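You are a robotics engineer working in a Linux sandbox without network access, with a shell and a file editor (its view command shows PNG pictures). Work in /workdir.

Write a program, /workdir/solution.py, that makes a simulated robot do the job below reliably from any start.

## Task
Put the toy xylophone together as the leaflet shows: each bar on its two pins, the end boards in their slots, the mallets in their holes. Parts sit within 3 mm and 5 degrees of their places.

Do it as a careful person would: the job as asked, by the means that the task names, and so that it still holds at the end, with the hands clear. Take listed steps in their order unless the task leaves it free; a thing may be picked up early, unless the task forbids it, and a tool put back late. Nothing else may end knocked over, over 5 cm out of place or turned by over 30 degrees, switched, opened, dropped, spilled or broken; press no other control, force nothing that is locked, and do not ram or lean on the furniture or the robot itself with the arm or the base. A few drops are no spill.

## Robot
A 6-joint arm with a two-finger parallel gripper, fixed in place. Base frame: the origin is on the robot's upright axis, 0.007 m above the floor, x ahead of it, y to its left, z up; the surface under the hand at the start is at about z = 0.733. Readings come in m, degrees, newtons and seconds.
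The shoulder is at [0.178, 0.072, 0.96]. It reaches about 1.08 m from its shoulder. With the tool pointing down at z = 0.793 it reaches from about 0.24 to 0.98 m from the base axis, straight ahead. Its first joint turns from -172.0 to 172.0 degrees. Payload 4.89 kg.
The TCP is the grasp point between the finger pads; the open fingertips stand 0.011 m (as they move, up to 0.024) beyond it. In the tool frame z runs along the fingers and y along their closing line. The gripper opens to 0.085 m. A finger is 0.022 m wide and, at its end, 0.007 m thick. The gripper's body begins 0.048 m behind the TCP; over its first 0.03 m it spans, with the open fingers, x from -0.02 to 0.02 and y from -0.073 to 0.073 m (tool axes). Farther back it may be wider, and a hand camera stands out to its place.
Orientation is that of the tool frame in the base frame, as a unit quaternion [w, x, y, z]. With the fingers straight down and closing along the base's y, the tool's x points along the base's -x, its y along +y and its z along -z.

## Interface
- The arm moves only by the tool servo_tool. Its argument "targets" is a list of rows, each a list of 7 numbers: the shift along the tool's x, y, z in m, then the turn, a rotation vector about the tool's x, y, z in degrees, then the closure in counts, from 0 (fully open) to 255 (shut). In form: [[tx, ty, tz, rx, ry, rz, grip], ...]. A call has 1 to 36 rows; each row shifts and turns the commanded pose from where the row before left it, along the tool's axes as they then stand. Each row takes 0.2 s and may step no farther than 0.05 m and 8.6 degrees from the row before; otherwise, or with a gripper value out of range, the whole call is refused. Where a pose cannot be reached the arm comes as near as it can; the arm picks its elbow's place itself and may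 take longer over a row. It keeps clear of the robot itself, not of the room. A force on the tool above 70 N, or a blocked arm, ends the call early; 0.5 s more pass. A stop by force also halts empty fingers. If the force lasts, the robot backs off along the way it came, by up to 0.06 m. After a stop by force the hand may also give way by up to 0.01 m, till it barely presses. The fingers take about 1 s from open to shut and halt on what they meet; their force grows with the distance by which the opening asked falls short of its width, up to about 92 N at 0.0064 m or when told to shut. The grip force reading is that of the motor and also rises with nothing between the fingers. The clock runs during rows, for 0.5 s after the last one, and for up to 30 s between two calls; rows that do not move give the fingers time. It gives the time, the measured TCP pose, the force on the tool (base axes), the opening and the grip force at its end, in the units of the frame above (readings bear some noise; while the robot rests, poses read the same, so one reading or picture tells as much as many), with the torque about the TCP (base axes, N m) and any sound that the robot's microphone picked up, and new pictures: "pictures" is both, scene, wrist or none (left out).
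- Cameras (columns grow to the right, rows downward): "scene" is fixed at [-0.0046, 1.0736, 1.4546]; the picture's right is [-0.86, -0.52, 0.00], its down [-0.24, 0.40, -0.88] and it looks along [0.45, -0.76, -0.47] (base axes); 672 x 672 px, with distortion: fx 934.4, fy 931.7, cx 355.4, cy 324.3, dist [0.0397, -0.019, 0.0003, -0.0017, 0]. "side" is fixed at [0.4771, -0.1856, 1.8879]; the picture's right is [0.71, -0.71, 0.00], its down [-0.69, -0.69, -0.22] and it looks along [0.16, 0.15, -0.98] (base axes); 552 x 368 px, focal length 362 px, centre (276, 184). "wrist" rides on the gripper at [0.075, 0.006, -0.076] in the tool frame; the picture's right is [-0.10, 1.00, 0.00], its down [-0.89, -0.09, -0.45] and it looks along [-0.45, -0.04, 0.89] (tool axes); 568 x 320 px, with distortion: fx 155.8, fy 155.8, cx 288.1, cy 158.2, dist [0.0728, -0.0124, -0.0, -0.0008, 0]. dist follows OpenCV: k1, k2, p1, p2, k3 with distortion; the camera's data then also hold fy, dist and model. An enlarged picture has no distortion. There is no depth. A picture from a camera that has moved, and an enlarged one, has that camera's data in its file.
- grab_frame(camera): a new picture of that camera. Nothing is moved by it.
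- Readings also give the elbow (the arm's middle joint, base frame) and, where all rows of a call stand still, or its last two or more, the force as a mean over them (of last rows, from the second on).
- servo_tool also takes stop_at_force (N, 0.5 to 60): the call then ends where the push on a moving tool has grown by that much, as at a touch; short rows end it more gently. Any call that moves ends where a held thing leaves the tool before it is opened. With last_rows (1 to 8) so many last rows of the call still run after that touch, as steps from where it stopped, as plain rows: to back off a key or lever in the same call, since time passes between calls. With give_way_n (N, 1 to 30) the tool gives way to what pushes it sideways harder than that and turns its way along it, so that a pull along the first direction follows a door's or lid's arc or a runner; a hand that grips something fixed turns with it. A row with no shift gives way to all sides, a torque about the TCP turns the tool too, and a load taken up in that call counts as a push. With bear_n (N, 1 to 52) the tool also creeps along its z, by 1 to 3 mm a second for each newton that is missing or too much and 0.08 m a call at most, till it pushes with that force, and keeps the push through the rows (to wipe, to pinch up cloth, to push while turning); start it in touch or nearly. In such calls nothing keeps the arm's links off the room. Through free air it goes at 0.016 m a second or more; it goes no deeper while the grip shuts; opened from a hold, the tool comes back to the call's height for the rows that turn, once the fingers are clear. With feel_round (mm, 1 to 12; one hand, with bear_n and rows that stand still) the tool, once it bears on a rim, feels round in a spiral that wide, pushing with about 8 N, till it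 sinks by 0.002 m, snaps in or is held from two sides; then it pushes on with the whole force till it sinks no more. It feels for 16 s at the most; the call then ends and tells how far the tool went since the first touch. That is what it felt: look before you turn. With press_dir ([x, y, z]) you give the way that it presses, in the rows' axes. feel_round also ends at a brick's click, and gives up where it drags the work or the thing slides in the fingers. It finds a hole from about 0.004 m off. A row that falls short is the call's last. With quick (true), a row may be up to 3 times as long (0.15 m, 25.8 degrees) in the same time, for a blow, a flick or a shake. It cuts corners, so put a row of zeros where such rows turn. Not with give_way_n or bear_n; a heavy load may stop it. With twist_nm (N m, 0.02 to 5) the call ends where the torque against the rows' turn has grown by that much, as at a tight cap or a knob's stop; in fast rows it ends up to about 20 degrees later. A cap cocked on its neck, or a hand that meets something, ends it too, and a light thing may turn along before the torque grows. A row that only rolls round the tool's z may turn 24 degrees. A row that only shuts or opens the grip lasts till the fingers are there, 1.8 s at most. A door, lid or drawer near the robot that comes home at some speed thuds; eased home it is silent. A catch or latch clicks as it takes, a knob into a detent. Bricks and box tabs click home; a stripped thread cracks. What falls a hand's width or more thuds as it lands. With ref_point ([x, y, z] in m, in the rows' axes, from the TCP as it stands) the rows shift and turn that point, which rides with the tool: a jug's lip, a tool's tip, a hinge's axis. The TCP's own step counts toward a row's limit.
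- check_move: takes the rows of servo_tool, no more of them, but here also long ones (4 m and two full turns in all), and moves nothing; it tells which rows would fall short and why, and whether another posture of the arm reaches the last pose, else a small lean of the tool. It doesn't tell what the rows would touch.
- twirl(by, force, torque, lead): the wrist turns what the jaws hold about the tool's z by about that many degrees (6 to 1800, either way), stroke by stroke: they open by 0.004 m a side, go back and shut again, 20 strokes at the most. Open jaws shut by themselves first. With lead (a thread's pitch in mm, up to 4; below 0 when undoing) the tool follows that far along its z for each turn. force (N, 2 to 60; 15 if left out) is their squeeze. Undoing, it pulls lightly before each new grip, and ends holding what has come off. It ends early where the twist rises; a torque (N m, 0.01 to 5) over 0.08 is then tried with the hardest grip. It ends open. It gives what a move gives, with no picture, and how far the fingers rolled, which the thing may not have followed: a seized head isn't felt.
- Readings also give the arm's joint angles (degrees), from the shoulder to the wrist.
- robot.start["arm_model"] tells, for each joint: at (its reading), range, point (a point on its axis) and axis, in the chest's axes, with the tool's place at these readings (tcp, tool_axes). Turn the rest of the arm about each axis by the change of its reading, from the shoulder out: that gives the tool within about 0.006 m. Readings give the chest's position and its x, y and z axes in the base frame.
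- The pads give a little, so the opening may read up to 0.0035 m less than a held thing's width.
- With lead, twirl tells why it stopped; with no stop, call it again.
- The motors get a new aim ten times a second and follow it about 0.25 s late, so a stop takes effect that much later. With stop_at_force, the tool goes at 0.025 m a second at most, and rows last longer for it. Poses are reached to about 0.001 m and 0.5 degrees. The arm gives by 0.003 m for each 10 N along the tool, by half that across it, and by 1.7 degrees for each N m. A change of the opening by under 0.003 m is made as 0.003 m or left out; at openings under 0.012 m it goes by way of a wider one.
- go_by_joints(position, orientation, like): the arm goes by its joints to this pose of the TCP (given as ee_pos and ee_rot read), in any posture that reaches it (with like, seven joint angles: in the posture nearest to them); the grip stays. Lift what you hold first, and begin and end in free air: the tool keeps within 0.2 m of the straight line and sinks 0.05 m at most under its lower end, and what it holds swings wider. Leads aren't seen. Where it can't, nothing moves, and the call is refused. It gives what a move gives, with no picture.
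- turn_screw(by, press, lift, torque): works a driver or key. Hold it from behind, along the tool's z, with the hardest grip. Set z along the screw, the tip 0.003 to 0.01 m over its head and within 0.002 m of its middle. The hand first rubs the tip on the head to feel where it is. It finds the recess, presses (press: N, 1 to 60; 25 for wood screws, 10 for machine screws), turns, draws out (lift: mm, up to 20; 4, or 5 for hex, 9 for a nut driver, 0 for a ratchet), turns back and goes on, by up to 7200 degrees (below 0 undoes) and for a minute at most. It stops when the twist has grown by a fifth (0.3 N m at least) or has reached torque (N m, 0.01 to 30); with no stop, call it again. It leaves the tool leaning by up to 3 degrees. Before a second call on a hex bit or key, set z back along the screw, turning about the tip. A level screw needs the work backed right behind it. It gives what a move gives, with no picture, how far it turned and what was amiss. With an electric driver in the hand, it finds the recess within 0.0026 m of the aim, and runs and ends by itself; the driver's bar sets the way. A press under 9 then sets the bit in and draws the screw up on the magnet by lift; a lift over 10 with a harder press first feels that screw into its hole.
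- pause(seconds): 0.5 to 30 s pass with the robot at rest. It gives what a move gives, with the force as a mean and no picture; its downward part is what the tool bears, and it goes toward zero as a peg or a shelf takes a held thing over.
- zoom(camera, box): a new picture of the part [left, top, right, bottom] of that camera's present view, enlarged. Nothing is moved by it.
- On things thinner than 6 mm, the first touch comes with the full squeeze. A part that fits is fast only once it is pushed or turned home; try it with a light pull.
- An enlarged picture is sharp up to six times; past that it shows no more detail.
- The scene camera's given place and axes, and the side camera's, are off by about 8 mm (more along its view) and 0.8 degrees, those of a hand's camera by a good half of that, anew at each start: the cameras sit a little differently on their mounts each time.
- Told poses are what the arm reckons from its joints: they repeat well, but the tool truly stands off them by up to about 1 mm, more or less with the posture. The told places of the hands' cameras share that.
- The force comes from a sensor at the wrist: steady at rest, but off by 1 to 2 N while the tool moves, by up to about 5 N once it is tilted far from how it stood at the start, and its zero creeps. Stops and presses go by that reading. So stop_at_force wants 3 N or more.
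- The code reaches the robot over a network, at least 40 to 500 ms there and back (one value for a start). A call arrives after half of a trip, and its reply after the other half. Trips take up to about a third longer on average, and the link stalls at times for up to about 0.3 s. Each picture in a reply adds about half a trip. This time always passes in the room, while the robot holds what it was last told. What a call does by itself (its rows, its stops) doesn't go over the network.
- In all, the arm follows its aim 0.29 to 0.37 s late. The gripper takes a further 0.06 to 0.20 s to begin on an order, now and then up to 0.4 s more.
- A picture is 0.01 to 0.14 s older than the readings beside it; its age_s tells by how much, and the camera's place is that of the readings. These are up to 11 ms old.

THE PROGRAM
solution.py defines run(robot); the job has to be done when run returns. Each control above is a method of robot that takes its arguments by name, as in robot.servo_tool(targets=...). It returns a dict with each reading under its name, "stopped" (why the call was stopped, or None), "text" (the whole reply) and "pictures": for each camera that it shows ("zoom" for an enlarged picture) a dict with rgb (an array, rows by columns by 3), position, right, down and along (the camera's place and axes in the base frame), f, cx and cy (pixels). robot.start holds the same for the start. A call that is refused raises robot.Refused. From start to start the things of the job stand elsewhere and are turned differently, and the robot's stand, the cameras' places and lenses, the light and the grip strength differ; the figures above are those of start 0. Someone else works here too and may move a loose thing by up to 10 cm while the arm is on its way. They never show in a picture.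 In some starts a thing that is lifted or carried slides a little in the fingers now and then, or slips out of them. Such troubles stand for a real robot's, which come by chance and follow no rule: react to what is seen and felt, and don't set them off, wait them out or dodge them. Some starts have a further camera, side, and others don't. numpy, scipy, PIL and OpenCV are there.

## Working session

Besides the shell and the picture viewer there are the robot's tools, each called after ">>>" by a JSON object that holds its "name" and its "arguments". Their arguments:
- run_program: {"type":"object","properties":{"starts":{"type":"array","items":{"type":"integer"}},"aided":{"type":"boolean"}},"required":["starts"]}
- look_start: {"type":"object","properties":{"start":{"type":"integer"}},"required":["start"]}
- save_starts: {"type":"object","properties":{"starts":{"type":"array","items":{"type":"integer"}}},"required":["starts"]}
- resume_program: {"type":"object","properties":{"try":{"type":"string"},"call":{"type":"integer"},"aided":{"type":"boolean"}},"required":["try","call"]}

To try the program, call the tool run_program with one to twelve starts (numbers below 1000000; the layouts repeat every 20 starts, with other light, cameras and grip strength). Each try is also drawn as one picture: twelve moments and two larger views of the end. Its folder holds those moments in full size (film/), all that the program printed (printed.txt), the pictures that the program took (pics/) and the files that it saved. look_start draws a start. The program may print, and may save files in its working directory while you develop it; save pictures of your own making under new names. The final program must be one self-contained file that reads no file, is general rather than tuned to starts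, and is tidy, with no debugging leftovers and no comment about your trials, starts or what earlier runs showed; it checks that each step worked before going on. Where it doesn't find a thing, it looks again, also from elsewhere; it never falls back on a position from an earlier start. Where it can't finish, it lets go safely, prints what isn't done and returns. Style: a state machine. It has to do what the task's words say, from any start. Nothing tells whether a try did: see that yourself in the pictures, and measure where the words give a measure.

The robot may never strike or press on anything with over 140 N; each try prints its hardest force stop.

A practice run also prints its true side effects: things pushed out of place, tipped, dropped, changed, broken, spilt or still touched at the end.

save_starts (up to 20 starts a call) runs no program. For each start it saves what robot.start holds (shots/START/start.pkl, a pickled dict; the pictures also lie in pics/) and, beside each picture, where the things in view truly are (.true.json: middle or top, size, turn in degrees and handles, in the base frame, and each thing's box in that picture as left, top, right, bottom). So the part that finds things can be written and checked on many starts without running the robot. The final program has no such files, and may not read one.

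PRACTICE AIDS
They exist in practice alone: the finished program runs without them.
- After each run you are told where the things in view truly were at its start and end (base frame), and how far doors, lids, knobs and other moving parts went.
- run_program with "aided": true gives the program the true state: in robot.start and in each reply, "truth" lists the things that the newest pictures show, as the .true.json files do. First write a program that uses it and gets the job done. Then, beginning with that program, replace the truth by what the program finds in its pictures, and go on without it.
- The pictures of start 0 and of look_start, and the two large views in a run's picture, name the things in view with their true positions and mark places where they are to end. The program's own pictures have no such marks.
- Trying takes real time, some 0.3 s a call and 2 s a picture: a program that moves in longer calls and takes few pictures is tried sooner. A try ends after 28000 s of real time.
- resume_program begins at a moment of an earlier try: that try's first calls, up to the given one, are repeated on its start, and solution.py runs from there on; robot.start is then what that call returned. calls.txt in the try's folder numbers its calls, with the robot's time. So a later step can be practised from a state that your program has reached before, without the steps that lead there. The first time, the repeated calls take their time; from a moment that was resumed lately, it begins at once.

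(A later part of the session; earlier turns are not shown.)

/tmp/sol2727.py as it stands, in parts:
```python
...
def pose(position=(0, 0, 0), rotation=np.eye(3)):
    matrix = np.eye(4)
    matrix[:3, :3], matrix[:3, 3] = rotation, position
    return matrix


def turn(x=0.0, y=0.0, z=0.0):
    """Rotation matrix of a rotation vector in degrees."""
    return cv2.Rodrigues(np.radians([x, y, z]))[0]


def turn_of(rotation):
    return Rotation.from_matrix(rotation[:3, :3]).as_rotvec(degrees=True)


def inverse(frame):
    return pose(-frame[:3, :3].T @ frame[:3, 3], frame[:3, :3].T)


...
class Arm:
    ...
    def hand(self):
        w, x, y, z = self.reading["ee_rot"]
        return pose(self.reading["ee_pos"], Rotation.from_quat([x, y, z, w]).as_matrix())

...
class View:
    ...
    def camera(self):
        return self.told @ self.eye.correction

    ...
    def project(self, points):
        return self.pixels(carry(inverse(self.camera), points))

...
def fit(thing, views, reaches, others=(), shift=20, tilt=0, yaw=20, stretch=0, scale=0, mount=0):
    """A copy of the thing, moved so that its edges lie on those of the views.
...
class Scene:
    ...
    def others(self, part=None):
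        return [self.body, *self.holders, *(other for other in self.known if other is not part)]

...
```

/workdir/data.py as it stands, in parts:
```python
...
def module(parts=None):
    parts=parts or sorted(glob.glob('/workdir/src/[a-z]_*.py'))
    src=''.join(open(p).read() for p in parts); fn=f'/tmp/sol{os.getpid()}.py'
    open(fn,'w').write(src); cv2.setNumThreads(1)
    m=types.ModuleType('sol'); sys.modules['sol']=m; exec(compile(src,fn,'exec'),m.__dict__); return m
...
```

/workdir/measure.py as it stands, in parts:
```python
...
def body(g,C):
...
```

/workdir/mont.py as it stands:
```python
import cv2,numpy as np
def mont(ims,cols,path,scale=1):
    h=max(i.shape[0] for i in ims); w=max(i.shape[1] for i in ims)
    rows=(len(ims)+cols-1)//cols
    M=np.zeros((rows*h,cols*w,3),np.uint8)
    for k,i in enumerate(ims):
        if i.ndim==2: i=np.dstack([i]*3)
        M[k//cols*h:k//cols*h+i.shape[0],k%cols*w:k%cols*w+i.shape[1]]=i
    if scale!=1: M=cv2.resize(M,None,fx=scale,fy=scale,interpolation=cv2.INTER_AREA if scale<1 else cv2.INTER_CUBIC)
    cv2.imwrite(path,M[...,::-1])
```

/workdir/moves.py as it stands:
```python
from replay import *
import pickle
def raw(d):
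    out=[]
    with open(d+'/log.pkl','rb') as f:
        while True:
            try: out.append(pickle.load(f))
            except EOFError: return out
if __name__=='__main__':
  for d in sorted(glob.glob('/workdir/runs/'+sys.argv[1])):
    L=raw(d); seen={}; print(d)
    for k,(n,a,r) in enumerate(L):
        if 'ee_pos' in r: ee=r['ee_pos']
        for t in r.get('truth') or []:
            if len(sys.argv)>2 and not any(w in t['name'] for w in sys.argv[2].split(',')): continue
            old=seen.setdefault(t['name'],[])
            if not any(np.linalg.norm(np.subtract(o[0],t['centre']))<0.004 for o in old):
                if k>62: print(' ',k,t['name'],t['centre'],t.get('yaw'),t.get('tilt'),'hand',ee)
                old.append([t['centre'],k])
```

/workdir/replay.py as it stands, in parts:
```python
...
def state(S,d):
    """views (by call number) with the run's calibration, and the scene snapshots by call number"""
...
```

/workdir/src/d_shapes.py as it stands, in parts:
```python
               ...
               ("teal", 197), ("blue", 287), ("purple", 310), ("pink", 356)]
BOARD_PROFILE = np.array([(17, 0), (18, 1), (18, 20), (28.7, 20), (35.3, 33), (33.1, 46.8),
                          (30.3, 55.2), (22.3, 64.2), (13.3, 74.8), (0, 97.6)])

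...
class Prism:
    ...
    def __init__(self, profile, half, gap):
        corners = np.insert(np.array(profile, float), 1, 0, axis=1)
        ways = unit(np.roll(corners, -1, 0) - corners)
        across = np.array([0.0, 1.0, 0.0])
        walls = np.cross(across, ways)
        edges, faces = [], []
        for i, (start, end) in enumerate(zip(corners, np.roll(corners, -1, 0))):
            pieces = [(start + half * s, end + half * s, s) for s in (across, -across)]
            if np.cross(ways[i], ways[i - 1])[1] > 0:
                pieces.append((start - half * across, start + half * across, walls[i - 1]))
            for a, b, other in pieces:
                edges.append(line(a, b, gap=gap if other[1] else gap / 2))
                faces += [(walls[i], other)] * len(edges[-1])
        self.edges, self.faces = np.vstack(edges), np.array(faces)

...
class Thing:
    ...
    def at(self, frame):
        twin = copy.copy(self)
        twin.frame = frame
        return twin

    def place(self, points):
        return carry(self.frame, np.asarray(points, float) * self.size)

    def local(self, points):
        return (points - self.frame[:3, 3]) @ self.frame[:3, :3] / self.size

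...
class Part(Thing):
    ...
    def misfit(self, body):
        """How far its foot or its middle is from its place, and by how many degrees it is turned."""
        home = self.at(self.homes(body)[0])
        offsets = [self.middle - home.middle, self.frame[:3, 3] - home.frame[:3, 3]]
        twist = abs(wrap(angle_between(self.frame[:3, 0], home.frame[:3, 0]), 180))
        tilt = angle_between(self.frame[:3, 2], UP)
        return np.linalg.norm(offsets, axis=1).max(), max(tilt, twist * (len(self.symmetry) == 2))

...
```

View /workdir/v/a.png

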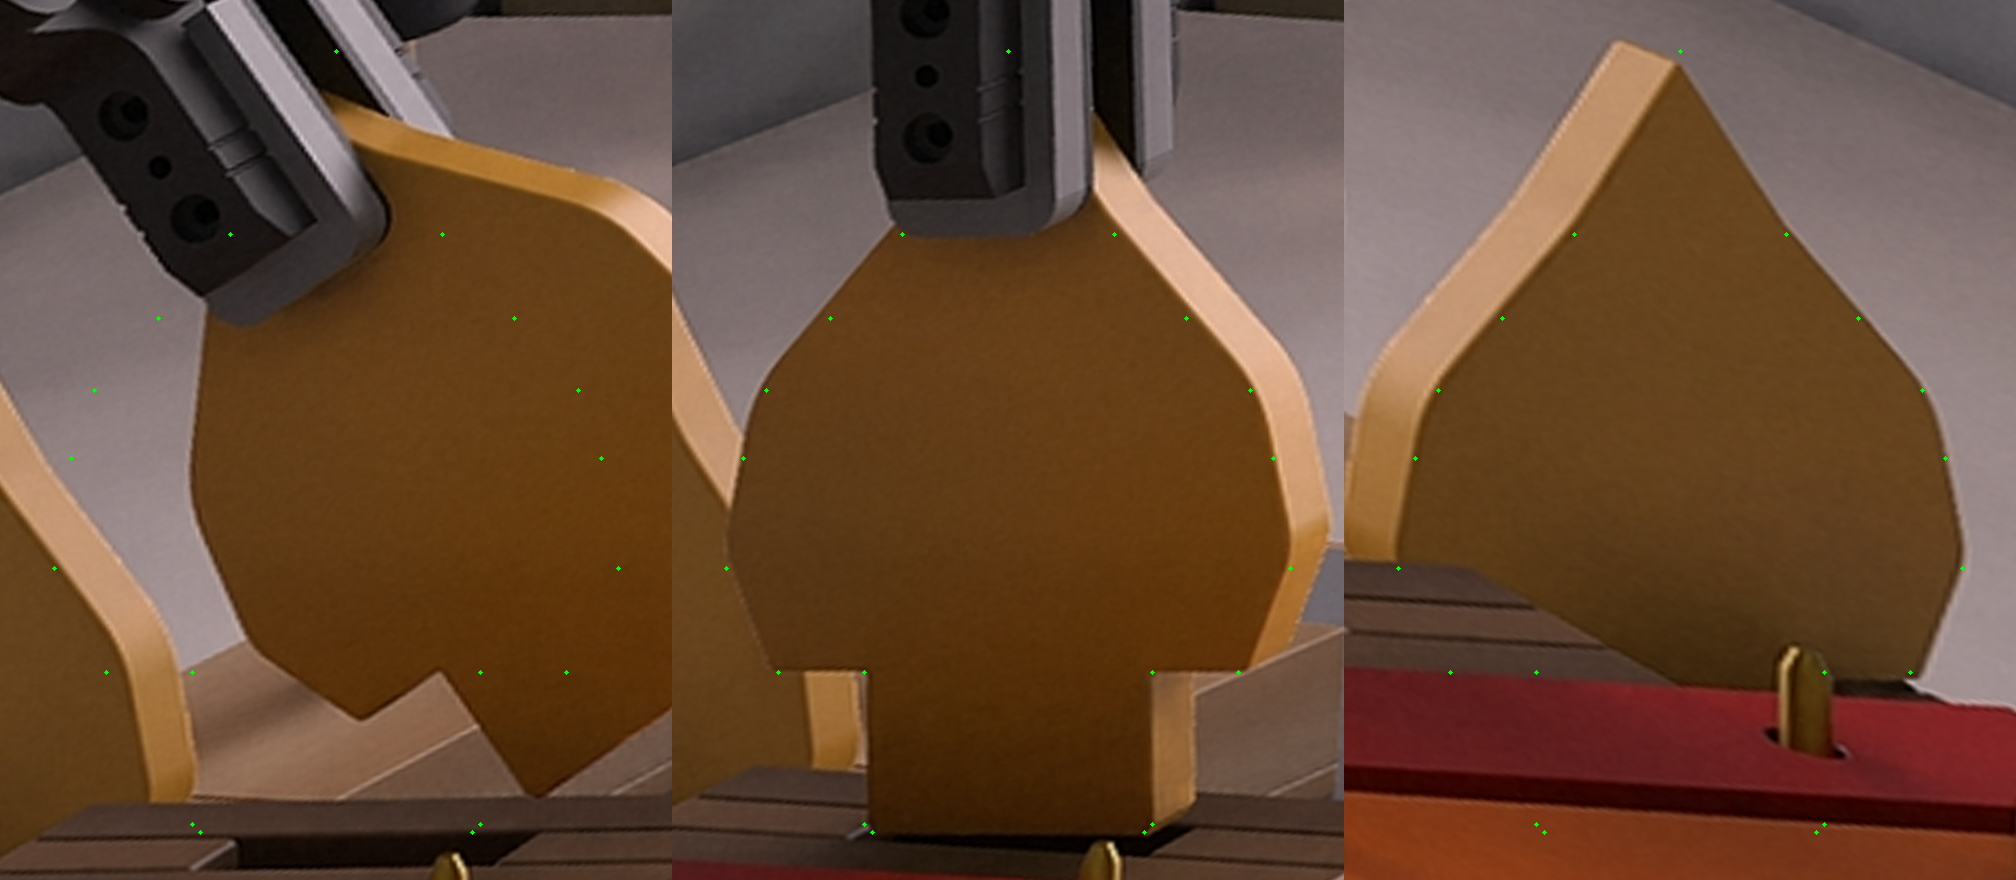

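```bash
cd /workdir && cat data.py logs.py; ls runs | tail -5; ls runs/008_start1 | head; sed -n 1,200p runs/008_start1/dev.txt | cut -c1-170 | head -70
```

```text
import glob,types,numpy as np,cv2,sys,pickle,time,os
from logs import *
from mont import mont
np.set_printoptions(suppress=True,linewidth=200)
def module(parts=None):
    parts=parts or sorted(glob.glob('/workdir/src/[a-z]_*.py'))
    src=''.join(open(p).read() for p in parts); fn=f'/tmp/sol{os.getpid()}.py'
    open(fn,'w').write(src); cv2.setNumThreads(1)
    m=types.ModuleType('sol'); sys.modules['sol']=m; exec(compile(src,fn,'exec'),m.__dict__); return m
RUNS=sorted(glob.glob('/workdir/runs/00[67]_*'),key=lambda d:int(d.split('start')[1])%20)
class Fake:
    def __init__(s,L): s.start=L[0][2]; s.L=L
    def grab_frame(s,camera):
        for n,a,r in s.L:
            if n=='grab_frame' and a['camera']==camera: return r
        return s.start
def views_of(S,L):
    arm=S.Arm(Fake(L)); eyes={c:S.Eye(arm,c) for c in ('wrist','scene')}; V=[]
    for k,(n,a,r) in enumerate(L):
        if 'ee_pos' in r: arm.reading=r
        if n=='zoom': V.append(S.View(eyes[a['camera']],r['pictures']['zoom'])); V[-1].call=k
    return eyes,V
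def case(S,i):
    L=load(RUNS[i]); eyes,V=views_of(S,L)
    return eyes['wrist'],V,truth_of(L)
import pickle,glob,cv2,numpy as np,os
def load(d):
    if not os.path.isdir(str(d)): d=sorted(glob.glob(f'/workdir/runs/{int(d):03d}_*'))[0]
    out=[]
    with open(d+'/log.pkl','rb') as f:
        while True:
            try: out.append(pickle.load(f))
            except EOFError: break
    files=sorted((f for f in glob.glob(d+'/pics/*.png') if not os.path.basename(f).startswith('000_')),key=lambda f:int(os.path.basename(f).split('_')[0]))
    k=0
    for name,a,r in out:
        for c,p in r['pictures'].items():
            if name=='start': p['rgb']=cv2.imdecode(p['rgb'],1)
            else:
                assert c in files[k],(c,files[k]); p['rgb']=cv2.imread(files[k])[...,::-1].copy(); p['file']=files[k]; k+=1
    return out
def truth_of(log):
    T={}
    for n,a,r in log:
        for t in r.get('truth') or []: T[t['name'],tuple(np.round(t['centre'],1)) if 'bar' not in t['name'] else 0]=t
    return list(T.values())
007_start38
007_start39
007_start50
008_start1
008_start2
calls.txt
dev.txt
film
film.png
log.pkl
pics
printed.txt
snap.pkl
solution.py
== SURVEY  call 1 t=0
  body True [-0.1  0.   0. ] [0. 0. 0.] sup 0.90
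  find mallet 0.86 [741.3 415.3 824.7] tilt 0
  find mallet 0.83 [ 782.4 -129.4  825.3] tilt 0
  find end board 0.94 [753.7 343.7 809.5] tilt 0
  find end board 0.90 [ 776.4 -201.9  809.2] tilt 0
  find pink bar 0.87 [ 762.6 -277.4  758.2] tilt 0
  find purple bar 0.94 [761.1 509.9 756.8] tilt 12
  find blue bar 0.99 [485.9 -87.8 746.5] tilt 4
  find teal bar 0.96 [620.3 492.7 758.2] tilt 4
  find green bar 0.97 [ 623.7 -354.2  747. ] tilt 0
  find yellow bar 0.97 [792.8 202.1 757.8] tilt 3
  find orange bar 1.00 [ 624.4 -168.7  757.7] tilt 0
  find red bar 0.98 [599.6 324.1 757.6] tilt 1
  camera True 0.89 [ 9.7 -3.8 -1.2] [ 0.2 -0.2  0.7]
== CHOOSE  call 60 t=104
== INSPECT red bar call 60 t=104
  track red bar True [0.  0.  0.3] [-0.5 -0.1  0. ] sup 1.00 misfit 137.9 16.7 tilt 0.1
== GRASP red bar call 65 t=130
  grasp c1.4 (16, 0, 0) ang[-15.   -0.   -0.1] op13
  settle [-0.1 -0.3 -0.3]
  feel True [ 0.2 -0.7 -0.3] [-0.1, 0.6, 1.2] None
== CARRY red bar call 72 t=145
  hold True [ 1.6 -0.1  8.3] [ 0.   8.1 -0.2] sup 0.75 ['0.75'] open 25.0/24.9
== INSERT red bar call 74 t=149
  hold True [ -0.2  -0.1 -11.6] [  0.  -11.5   0.2] sup 1.00 ['1.00', '1.00'] open 25.0/24.9
  body True [-0.1 -0.2  0. ] [0. 0. 0.] sup 0.88
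  settle [0.1 0.4 0.4]
  feel True [ 0.4 -0.5 -0. ] [0.1, 0.5, 0.2] None
== INSPECT red bar call 81 t=160
  body True [ 0.2 -0.2  0. ] [0.  0.  0.1] sup 0.95
  track red bar True [0.9 0.5 1.6] [-0.3  0.1  0.1] sup 1.00 misfit 1.7 0.4 tilt 0.4
== CHOOSE red bar call 86 t=169
== INSPECT orange bar call 86 t=169
  track orange bar True [0.4 0.1 1. ] [ 0.2 -0.1 -0. ] sup 1.00 misfit 350.1 17.5 tilt 0.5
== GRASP orange bar call 91 t=178
  grasp c0.0 (0, 0, 0) ang[-15.7  -0.1  -0.5] op13
  settle [-0.4  0.1 -0.3]
  feel True [ 0.6 -0.6  0.7] [0.3, 0.5, 1.7] None
== CARRY orange bar call 98 t=192
  hold True [ 1.5 -0.3 -0.9] [ 0.1  0.7 -0. ] sup 0.94 ['0.94'] open 25.0/24.9
== INSERT orange bar call 100 t=198
  hold True [ 0.1 -0.   0.1] [-0.1 -0.4  0.1] sup 0.98 ['0.96', '1.00'] open 25.0/24.9
  body True [-0.2  0.2  0. ] [0. 0. 0.] sup 0.92
  settle [-0.3 -0.2  0.1]
  feel True [ 0.7 -0.3 -0.5] [0.7, 0.3, 0.5] None
== INSPECT orange bar call 106 t=206
  body True [ 0.2 -0.2  0. ] [ 0.   0.  -0.1] sup 0.94
  track orange bar True [-0.5  0.6  1.7] [ 1.4 -0.1 -0.4] sup 0.93 misfit 1.8 1.4 tilt 1.4
== CHOOSE orange bar call 111 t=215
== INSPECT yellow bar call 111 t=215
  track yellow bar True [-0.1  0.6  0.6] [ 2.3  0.3 -0.1] sup 0.99 misfit 183.0 89.5 tilt 0.5
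== GRASP yellow bar call 116 t=224
  grasp c0.7 (0, 0, 0) ang[92.3  0.2  0. ] op13
  settle [-0.2  0.2 -0.2]
  feel True [-0.1  0.   0.2] [-0.3, -0.3, 1.4] None
== CARRY yellow bar call 122 t=238
  hold True [ 0.1  0.1 -0.5] [-0.  -0.9  0.1] sup 0.91 ['0.91'] open 25.0/24.9
== INSERT yellow bar call 124 t=245
  hold True [-0.2  0.2 -0.2] [0.  0.6 0.1] sup 0.95 ['0.94', '0.96'] open 25.0/24.9
  body True [-0.1  0.1  0. ] [0. 0. 0.] sup 0.94
  settle [0.1 0.2 0.4]
  feel True [-0.2 -0.2  0. ] [0.3, -0.1, 1.4] None
== INSPECT yellow bar call 130 t=253
  body True [0.  0.1 0. ] [ 0.  0. -0.] sup 0.91
  track yellow bar True [ 0.2 -0.5  1.2] [-0.8 -0.3 -0. ] sup 0.97 misfit 1.3 0.9 tilt 0.9
== CHOOSE yellow bar call 135 t=262
== INSPECT green bar call 135 t=262
  track green bar True [-0.2  0.3  0.4] [ 0.3  0.2 -0.1] sup 1.00 misfit 473.5 10.0 tilt 0.3
== GRASP green bar call 140 t=272
```

```bash
cd /workdir && cat > t16.py <<'E'
from replay import *
S=module()
L,V,sc=state(S,'008_start2')
for k,(n,a,r) in enumerate(L):
    if n=='zoom' and 55<k<100: print(k,a,r['pictures']['zoom']['rgb'].shape,round(r['pictures']['zoom']['f']))
E
python3 t16.py; grep -v find runs/008_start2/dev.txt | head -30 | cut -c1-150; python3 moves.py '008_start2' | head -20
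```

```text
56 {'camera': 'wrist', 'box': [202, 42, 418, 196]} (319, 568, 3) 324
58 {'camera': 'wrist', 'box': [235, 3, 364, 204]} (319, 568, 3) 252
60 {'camera': 'scene', 'box': [261, 287, 560, 526]} (672, 672, 3) 1689
63 {'camera': 'wrist', 'box': [237, 72, 332, 171]} (319, 568, 3) 498
65 {'camera': 'wrist', 'box': [237, 72, 332, 170]} (319, 568, 3) 504
68 {'camera': 'wrist', 'box': [258, 90, 353, 240]} (319, 568, 3) 328
72 {'camera': 'wrist', 'box': [267, 86, 362, 274]} (319, 568, 3) 264
74 {'camera': 'wrist', 'box': [244, 52, 387, 269]} (319, 568, 3) 230
75 {'camera': 'scene', 'box': [302, 327, 463, 440]} (672, 672, 3) 3135
83 {'camera': 'wrist', 'box': [249, 32, 356, 194]} (319, 568, 3) 309
85 {'camera': 'wrist', 'box': [243, 37, 344, 200]} (319, 568, 3) 306
89 {'camera': 'wrist', 'box': [258, 88, 353, 239]} (319, 568, 3) 326
93 {'camera': 'wrist', 'box': [267, 86, 362, 274]} (319, 568, 3) 264
95 {'camera': 'wrist', 'box': [244, 49, 389, 268]} (319, 568, 3) 228
96 {'camera': 'scene', 'box': [302, 328, 463, 440]} (672, 672, 3) 3135
== SURVEY  call 1 t=0
  body True [-0.  0.  0.] [ 0.  0. -0.] sup 0.93
  camera True 0.88 [  1.8  -2.9 -13.5] [-1.  -0.5 -1.2]
== CHOOSE  call 60 t=110
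== INSPECT red bar call 60 t=110
  track red bar True [ 0.1 -0.2 -0.1] [-0.   0.  -0.1] sup 0.80 misfit 228.3 15.7 tilt 0.5
== GRASP red bar call 65 t=137
  grasp c0.3 (0, 0, 0) ang[23.9  0.1 -0.3] op13
  settle [0.1 0.3 0. ]
  feel True [ 0.2 -0.3  0.6] [0.1, -0.2, 0.2] None
== CARRY red bar call 71 t=151
  hold True [ 0.4 -0.2 -0.1] [ 0.  -0.5  0.1] sup 0.96 ['0.96'] open 24.5/24.2
== INSERT red bar call 73 t=157
  hold True [-0.  -0.  -0.5] [ 0.4  0.2 -0.1] sup 0.95 ['0.92', '0.97'] open 24.0/24.2
  body True [ 0.1 -0.   0. ] [0. 0. 0.] sup 0.86
  settle [0.2 0.4 0.2]
  feel True [ 0.2 -0.6 -0.5] [0.3, 0.0, -1.0] None
== INSPECT red bar call 80 t=168
  body True [ 0.1 -0.   0. ] [0. 0. 0.] sup 0.88
  track red bar True [ 0.  -0.4  2.3] [4.6 0.1 0.1] sup 0.88 misfit 2.3 4.6 tilt 4.6
== GRASP red bar call 85 t=178
  grasp c0.6 (0, 0, 0) ang[ 8.3 -0.7  4.6] op13
  settle [-0.5 -0.1  0.5]
  feel True [ 0.4  0.  -0.6] [-0.2, -0.1, -0.1] None
== CARRY red bar call 92 t=193
  hold True [ 0.2 -0.2 -0.9] [ 0.  -0.2 -0.1] sup 0.92 ['0.92'] open 24.7/24.2
== INSERT red bar call 94 t=197
  hold True [ 0.4  0.1 -1. ] [-0.8  0.  -0.1] sup 0.83 ['0.94', '0.73'] open 24.7/24.2
  body True [-0.1  0.   0. ] [ 0.  0. -0.] sup 0.87
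  settle [-0.4  0.2  0.4]
/workdir/runs/008_start2
  71 red xylophone bar [0.731, 0.025, 0.789] -66.0 0 hand [0.7298, 0.0252, 0.8088]
  73 red xylophone bar [0.549, 0.149, 0.861] -82.0 1 hand [0.5484, 0.149, 0.8809]
  76 red xylophone bar [0.549, 0.149, 0.85] -82.0 0 hand [0.5484, 0.1491, 0.87]
  78 red xylophone bar [0.55, 0.149, 0.827] -82.0 0 hand [0.5489, 0.1492, 0.8472]
  79 red xylophone bar [0.55, 0.149, 0.823] -82.0 0 hand [0.5489, 0.1492, 0.8473]
  119 red xylophone bar [0.55, 0.149, 0.854] -81.0 0 hand [0.5487, 0.1474, 0.8749]
  710 red xylophone bar [0.405, 0.005, 0.777] -90.0 5 hand [0.4048, 0.0048, 0.7979]
  711 red xylophone bar [0.405, 0.005, 0.749] -90.0 4 hand [0.4049, 0.0054, 0.7696]
```

```bash
cd /workdir && python3 - <<'E'
import re
def sub(path,a,b):
    s=open(path).read(); assert s.count(a)==1,(path,a,s.count(a)); open(path,'w').write(s.replace(a,b))
sub('src/d_shapes.py','''BOARD_PROFILE = np.array([(17, 0), (18, 1), (18, 20), (28.7, 20), (35.3, 33), (33.1, 46.8),
                          (30.3, 55.2), (22.3, 64.2), (13.3, 74.8), (0, 97.6)])''','''BOARD_PROFILE = np.array([(17.9, 0), (17.9, 20), (29.9, 20), (35.6, 35.6), (31.0, 56.8), (13.6, 76.3), (0, 98)])''')
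sub('src/d_shapes.py','''            if np.cross(ways[i], ways[i - 1])[1] > 0:''','''            if np.cross(ways[i], ways[i - 1])[1] > 0.8:''')
E
cat > ed.py <<'E'
def sub(path,a,b):
    path='/workdir/src/'+path; s=open(path).read(); assert s.count(a)==1,(path,a,s.count(a)); open(path,'w').write(s.replace(a,b))
E
cat > t15.py <<'E'
from replay import *
S=module()
L,V,sc=state(S,'008_start1')
def ortho(v,thing,y,res=0.16):
    xs=np.arange(-42,42,res); zs=np.arange(104,-6,-res)
    G=np.stack(np.broadcast_arrays(xs[None],y,zs[:,None]),-1)
    px=v.project(thing.place(G)).astype(np.float32)
    im=cv2.remap(v.rgb,px,None,cv2.INTER_CUBIC)
    P=np.vstack([S.BOARD_PROFILE,S.BOARD_PROFILE[::-1]*(-1,1)])
    P=np.vstack([P,(P[1:]+P[:-1])/2])
    for x,z in P: cv2.circle(im,(int(round((x+42)/res)),int(round((104-z)/res))),2,(0,255,0),-1)
    return im
ims=[]
k0=338; vs=[V[k0+1],V[k0+2]]; s0=sc(k0); hand=vs[0].fingers.frame
best=None
for pitch in (0,-4,4):
    piv=S.pose((0,0,0.016)); g=s0.part.at(hand@piv@S.pose(rotation=S.turn(y=pitch))@S.inverse(piv)@s0.hold)
    f=S.fit(g,vs,(8,5,3,2,1,.6),s0.others(s0.part),tilt=10)
    if best is None or f.support>best.support: best=f
print(best.support,(S.inverse(hand)@best.frame)[:3,3]*1e3,S.turn_of(S.inverse(hand)@best.frame))
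ims.append(ortho(vs[1],best,4*np.sign(best.local(vs[1].camera[:3,3])[1])))
print([ (k,v.eye.name) for k,v in V.items() if 285<k<345])
s=sc(312); p=s.part
ks=[k for k in V if 300<k<312]
for ks in ([k for k in V if 303<k<311],):
  p=S.fit(p,[V[k] for k in ks],(3,2,1,.6),s.others(p),tilt=10); print(ks,p.support,s.body.local(p.frame[:3,3]),p.misfit(s.body))
mont(ims,1,'v/a.png')
E
python3 t15.py; grep -n "==" runs/008_start1/dev.txt | sed -n 50,62p
```

```text
0.9867549538612366 [ -0.85127014  -0.21660437 105.08128066] [-179.73680001   -0.35308611   -0.74681956]
[(288, 'wrist'), (290, 'wrist'), (294, 'wrist'), (301, 'wrist'), (303, 'wrist'), (306, 'wrist'), (308, 'wrist'), (313, 'wrist'), (317, 'wrist'), (319, 'wrist'), (320, 'scene'), (328, 'wrist'), (330, 'wrist'), (333, 'wrist'), (337, 'wrist'), (339, 'wrist'), (340, 'scene')]
[306, 308] 0.984375 [293.90769923 129.57470183   6.08860417] (np.float64(0.4748864427838373), np.float64(6.953172480345188))
152:== GRASP pink bar call 264 t=511
156:== CARRY pink bar call 272 t=528
158:== INSERT pink bar call 274 t=533
163:== INSPECT pink bar call 285 t=548
166:== GRASP pink bar call 290 t=556
170:== INSPECT pink bar call 298 t=573
173:== CHOOSE pink bar call 303 t=581
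174:== INSPECT end board call 303 t=581
176:== GRASP end board call 308 t=590
180:== CARRY end board call 316 t=605
182:== INSERT end board call 318 t=611
187:== INSPECT end board call 325 t=623
190:== GRASP end board call 330 t=632
```

View /workdir/v/a.png

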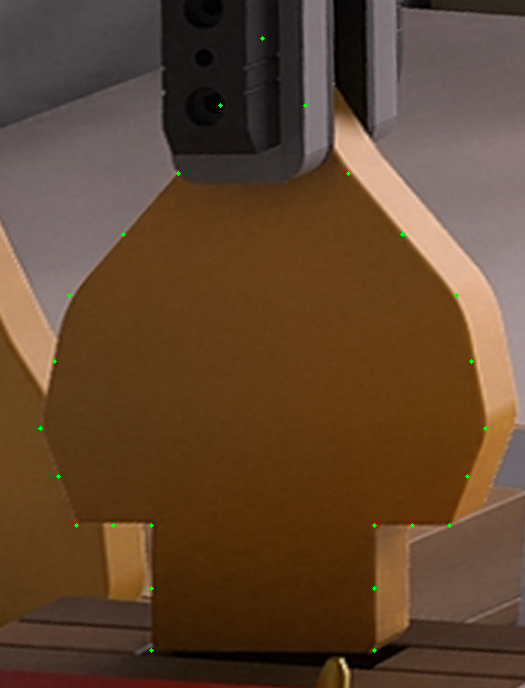

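```bash
cd /workdir && sed -n 150,192p runs/008_start1/dev.txt | cut -c1-160; cat > t16.py <<'E'
from replay import *
S=module()
L,V,sc=state(S,'008_start1')
s=sc(330); p=s.part
p=S.fit(p,[V[328],V[330]],(3,2,1,.6),s.others(p),tilt=10); print(p.support,s.body.local(p.frame[:3,3]),p.misfit(s.body))
s=sc(303)
print([s.body.local(p.frame[:3,3]).round(1) for p in s.parts])
for p in s.parts[:3]:
    q=S.fit(p,[V[320],V[319],V[328],V[330]],(2,1,.6),s.others(p),tilt=10); print(q.support,s.body.local(q.frame[:3,3]),q.misfit(s.body))
E
python3 t16.py
```

```text
== INSPECT pink bar call 259 t=502
  track pink bar True [-0.3  0.1  0.7] [-0.4  0.1 -0. ] sup 1.00 misfit 301.5 1.3 tilt 0.5
== GRASP pink bar call 264 t=511
  grasp c1.9 (-24, 0, 0) ang[ 3.1  0.  -0.5] op13
  settle [-0.2 -0.2  0.8]
  feel True [-0.2  0.3 -0.9] [-0.3, 1.2, 1.9] None
== CARRY pink bar call 272 t=528
  hold True [ 0.6  0.2 -1.1] [-0.   1.  -0.1] sup 0.91 ['0.91'] open 25.0/24.9
== INSERT pink bar call 274 t=533
  hold True [-0.4  0.2 -2.6] [-0.1  2.9  0.3] sup 0.96 ['0.99', '0.94'] open 25.0/24.9
  body True [-0.3 -0.1  0. ] [ 0.   0.  -0.1] sup 0.90
  settle [0.1 0.7 0.6]
  feel True [-0.  -0.1 -0.9] [-0.4, 1.0, 1.2] None
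== INSPECT pink bar call 285 t=548
  body True [0.2 0.  0. ] [0.  0.  0.1] sup 0.86
  track pink bar True [-0.6 -0.8  1.8] [-0.5 -0.4 -0.2] sup 1.00 misfit 2.1 0.7 tilt 0.7
== GRASP pink bar call 290 t=556
  grasp c10.5 (0, 0, 0) ang[ 1.5 -0.4 15.5] op6
  settle [0.2 0.3 0. ]
  feel True [-0.6  0.  -0.1] [-0.4, -0.4, 0.2] None
== INSPECT pink bar call 298 t=573
  body True [-0.4 -0.3  0. ] [0. 0. 0.] sup 0.82
  track pink bar True [ 0.2  1.7 -0. ] [-0.2  0.1  0.3] sup 0.97 misfit 1.9 0.8 tilt 0.8
== CHOOSE pink bar call 303 t=581
== INSPECT end board call 303 t=581
  track end board True [-0.1  0.2  0.6] [0.2 0.3 0.1] sup 0.86 misfit 474.7 7.1 tilt 0.7
== GRASP end board call 308 t=590
  grasp c1.2 (0, 0, 72) ang[-5.3  0.4  4.1] op13
  settle [-0.1  0.2  0.4]
  feel True [-0.6  0.  -0.8] [-0.1, 0.5, 1.5] None
== CARRY end board call 316 t=605
  hold True [-33.2  -0.   17. ] [ 0.2 32.6  0. ] sup 0.76 ['0.76'] open 8.6/8.3
== INSERT end board call 318 t=611
  hold True [39.9 -0.   2.6] [  0.2 -33.3  -0.2] sup 0.81 ['0.94', '0.70'] open 8.6/8.3
  body True [ 0.4 -0.2  0. ] [ 0.   0.  -0.1] sup 0.90
  settle [ 0.4  0.1 -0. ]
  feel False [0.1 0.1 3. ] [0.4, 1.2, 1.3] stopped in row 16: the force on the tool changed by as much as was asked; the commanded pose now lies on the row's li
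== INSPECT end board call 325 t=623
  body True [-0.1  0.4  0. ] [0.  0.  0.1] sup 0.78
  track end board True [-0.1 -0.4  3.7] [-0.4  0.4  0.1] sup 0.93 misfit 3.7 0.5 tilt 0.5
== GRASP end board call 330 t=632
  grasp c0.3 (0, 0, 72) ang[ 1.9 -0.   0.4] op13
  settle [ 0.2 -0.1  0.6]
0.9692307710647583 [-143.47433069   -0.19004037   51.73440047] (np.float64(0.0020436563611978885), np.float64(0.37223585247367935))
[array([-104.8,   -0.6,   71. ]), array([-74.6,   0.6,  71.1]), array([-44.5,   0.1,  70.7]), array([-15.1,  -0.7,  71.1]), array([15.4,  0.1, 71.1]), array([44.1,  0. , 70.8]), array([74.2, -0.1, 70.1]), array([104.3,  -0.4,  71.2]), array([293.6, 129.7,   7.3]), array([-233. ,  124.5,    7.5]), array([224. , 137.9,   5.7]), array([-302.3,  114.5,    5.2])]
0.8915989398956299 [-104.45369184   -0.37174876   70.13959672] (np.float64(0.0009535461185062244), np.float64(0.09426984710761555))
0.8794520497322083 [-74.29350391   0.84527662  70.13890617] (np.float64(0.00132046714244159), np.float64(0.33747272115158466))
0.9281768202781677 [-44.32645599   0.26845142  70.14125448] (np.float64(0.0010036438232669076), np.float64(0.1882099568311356))
```

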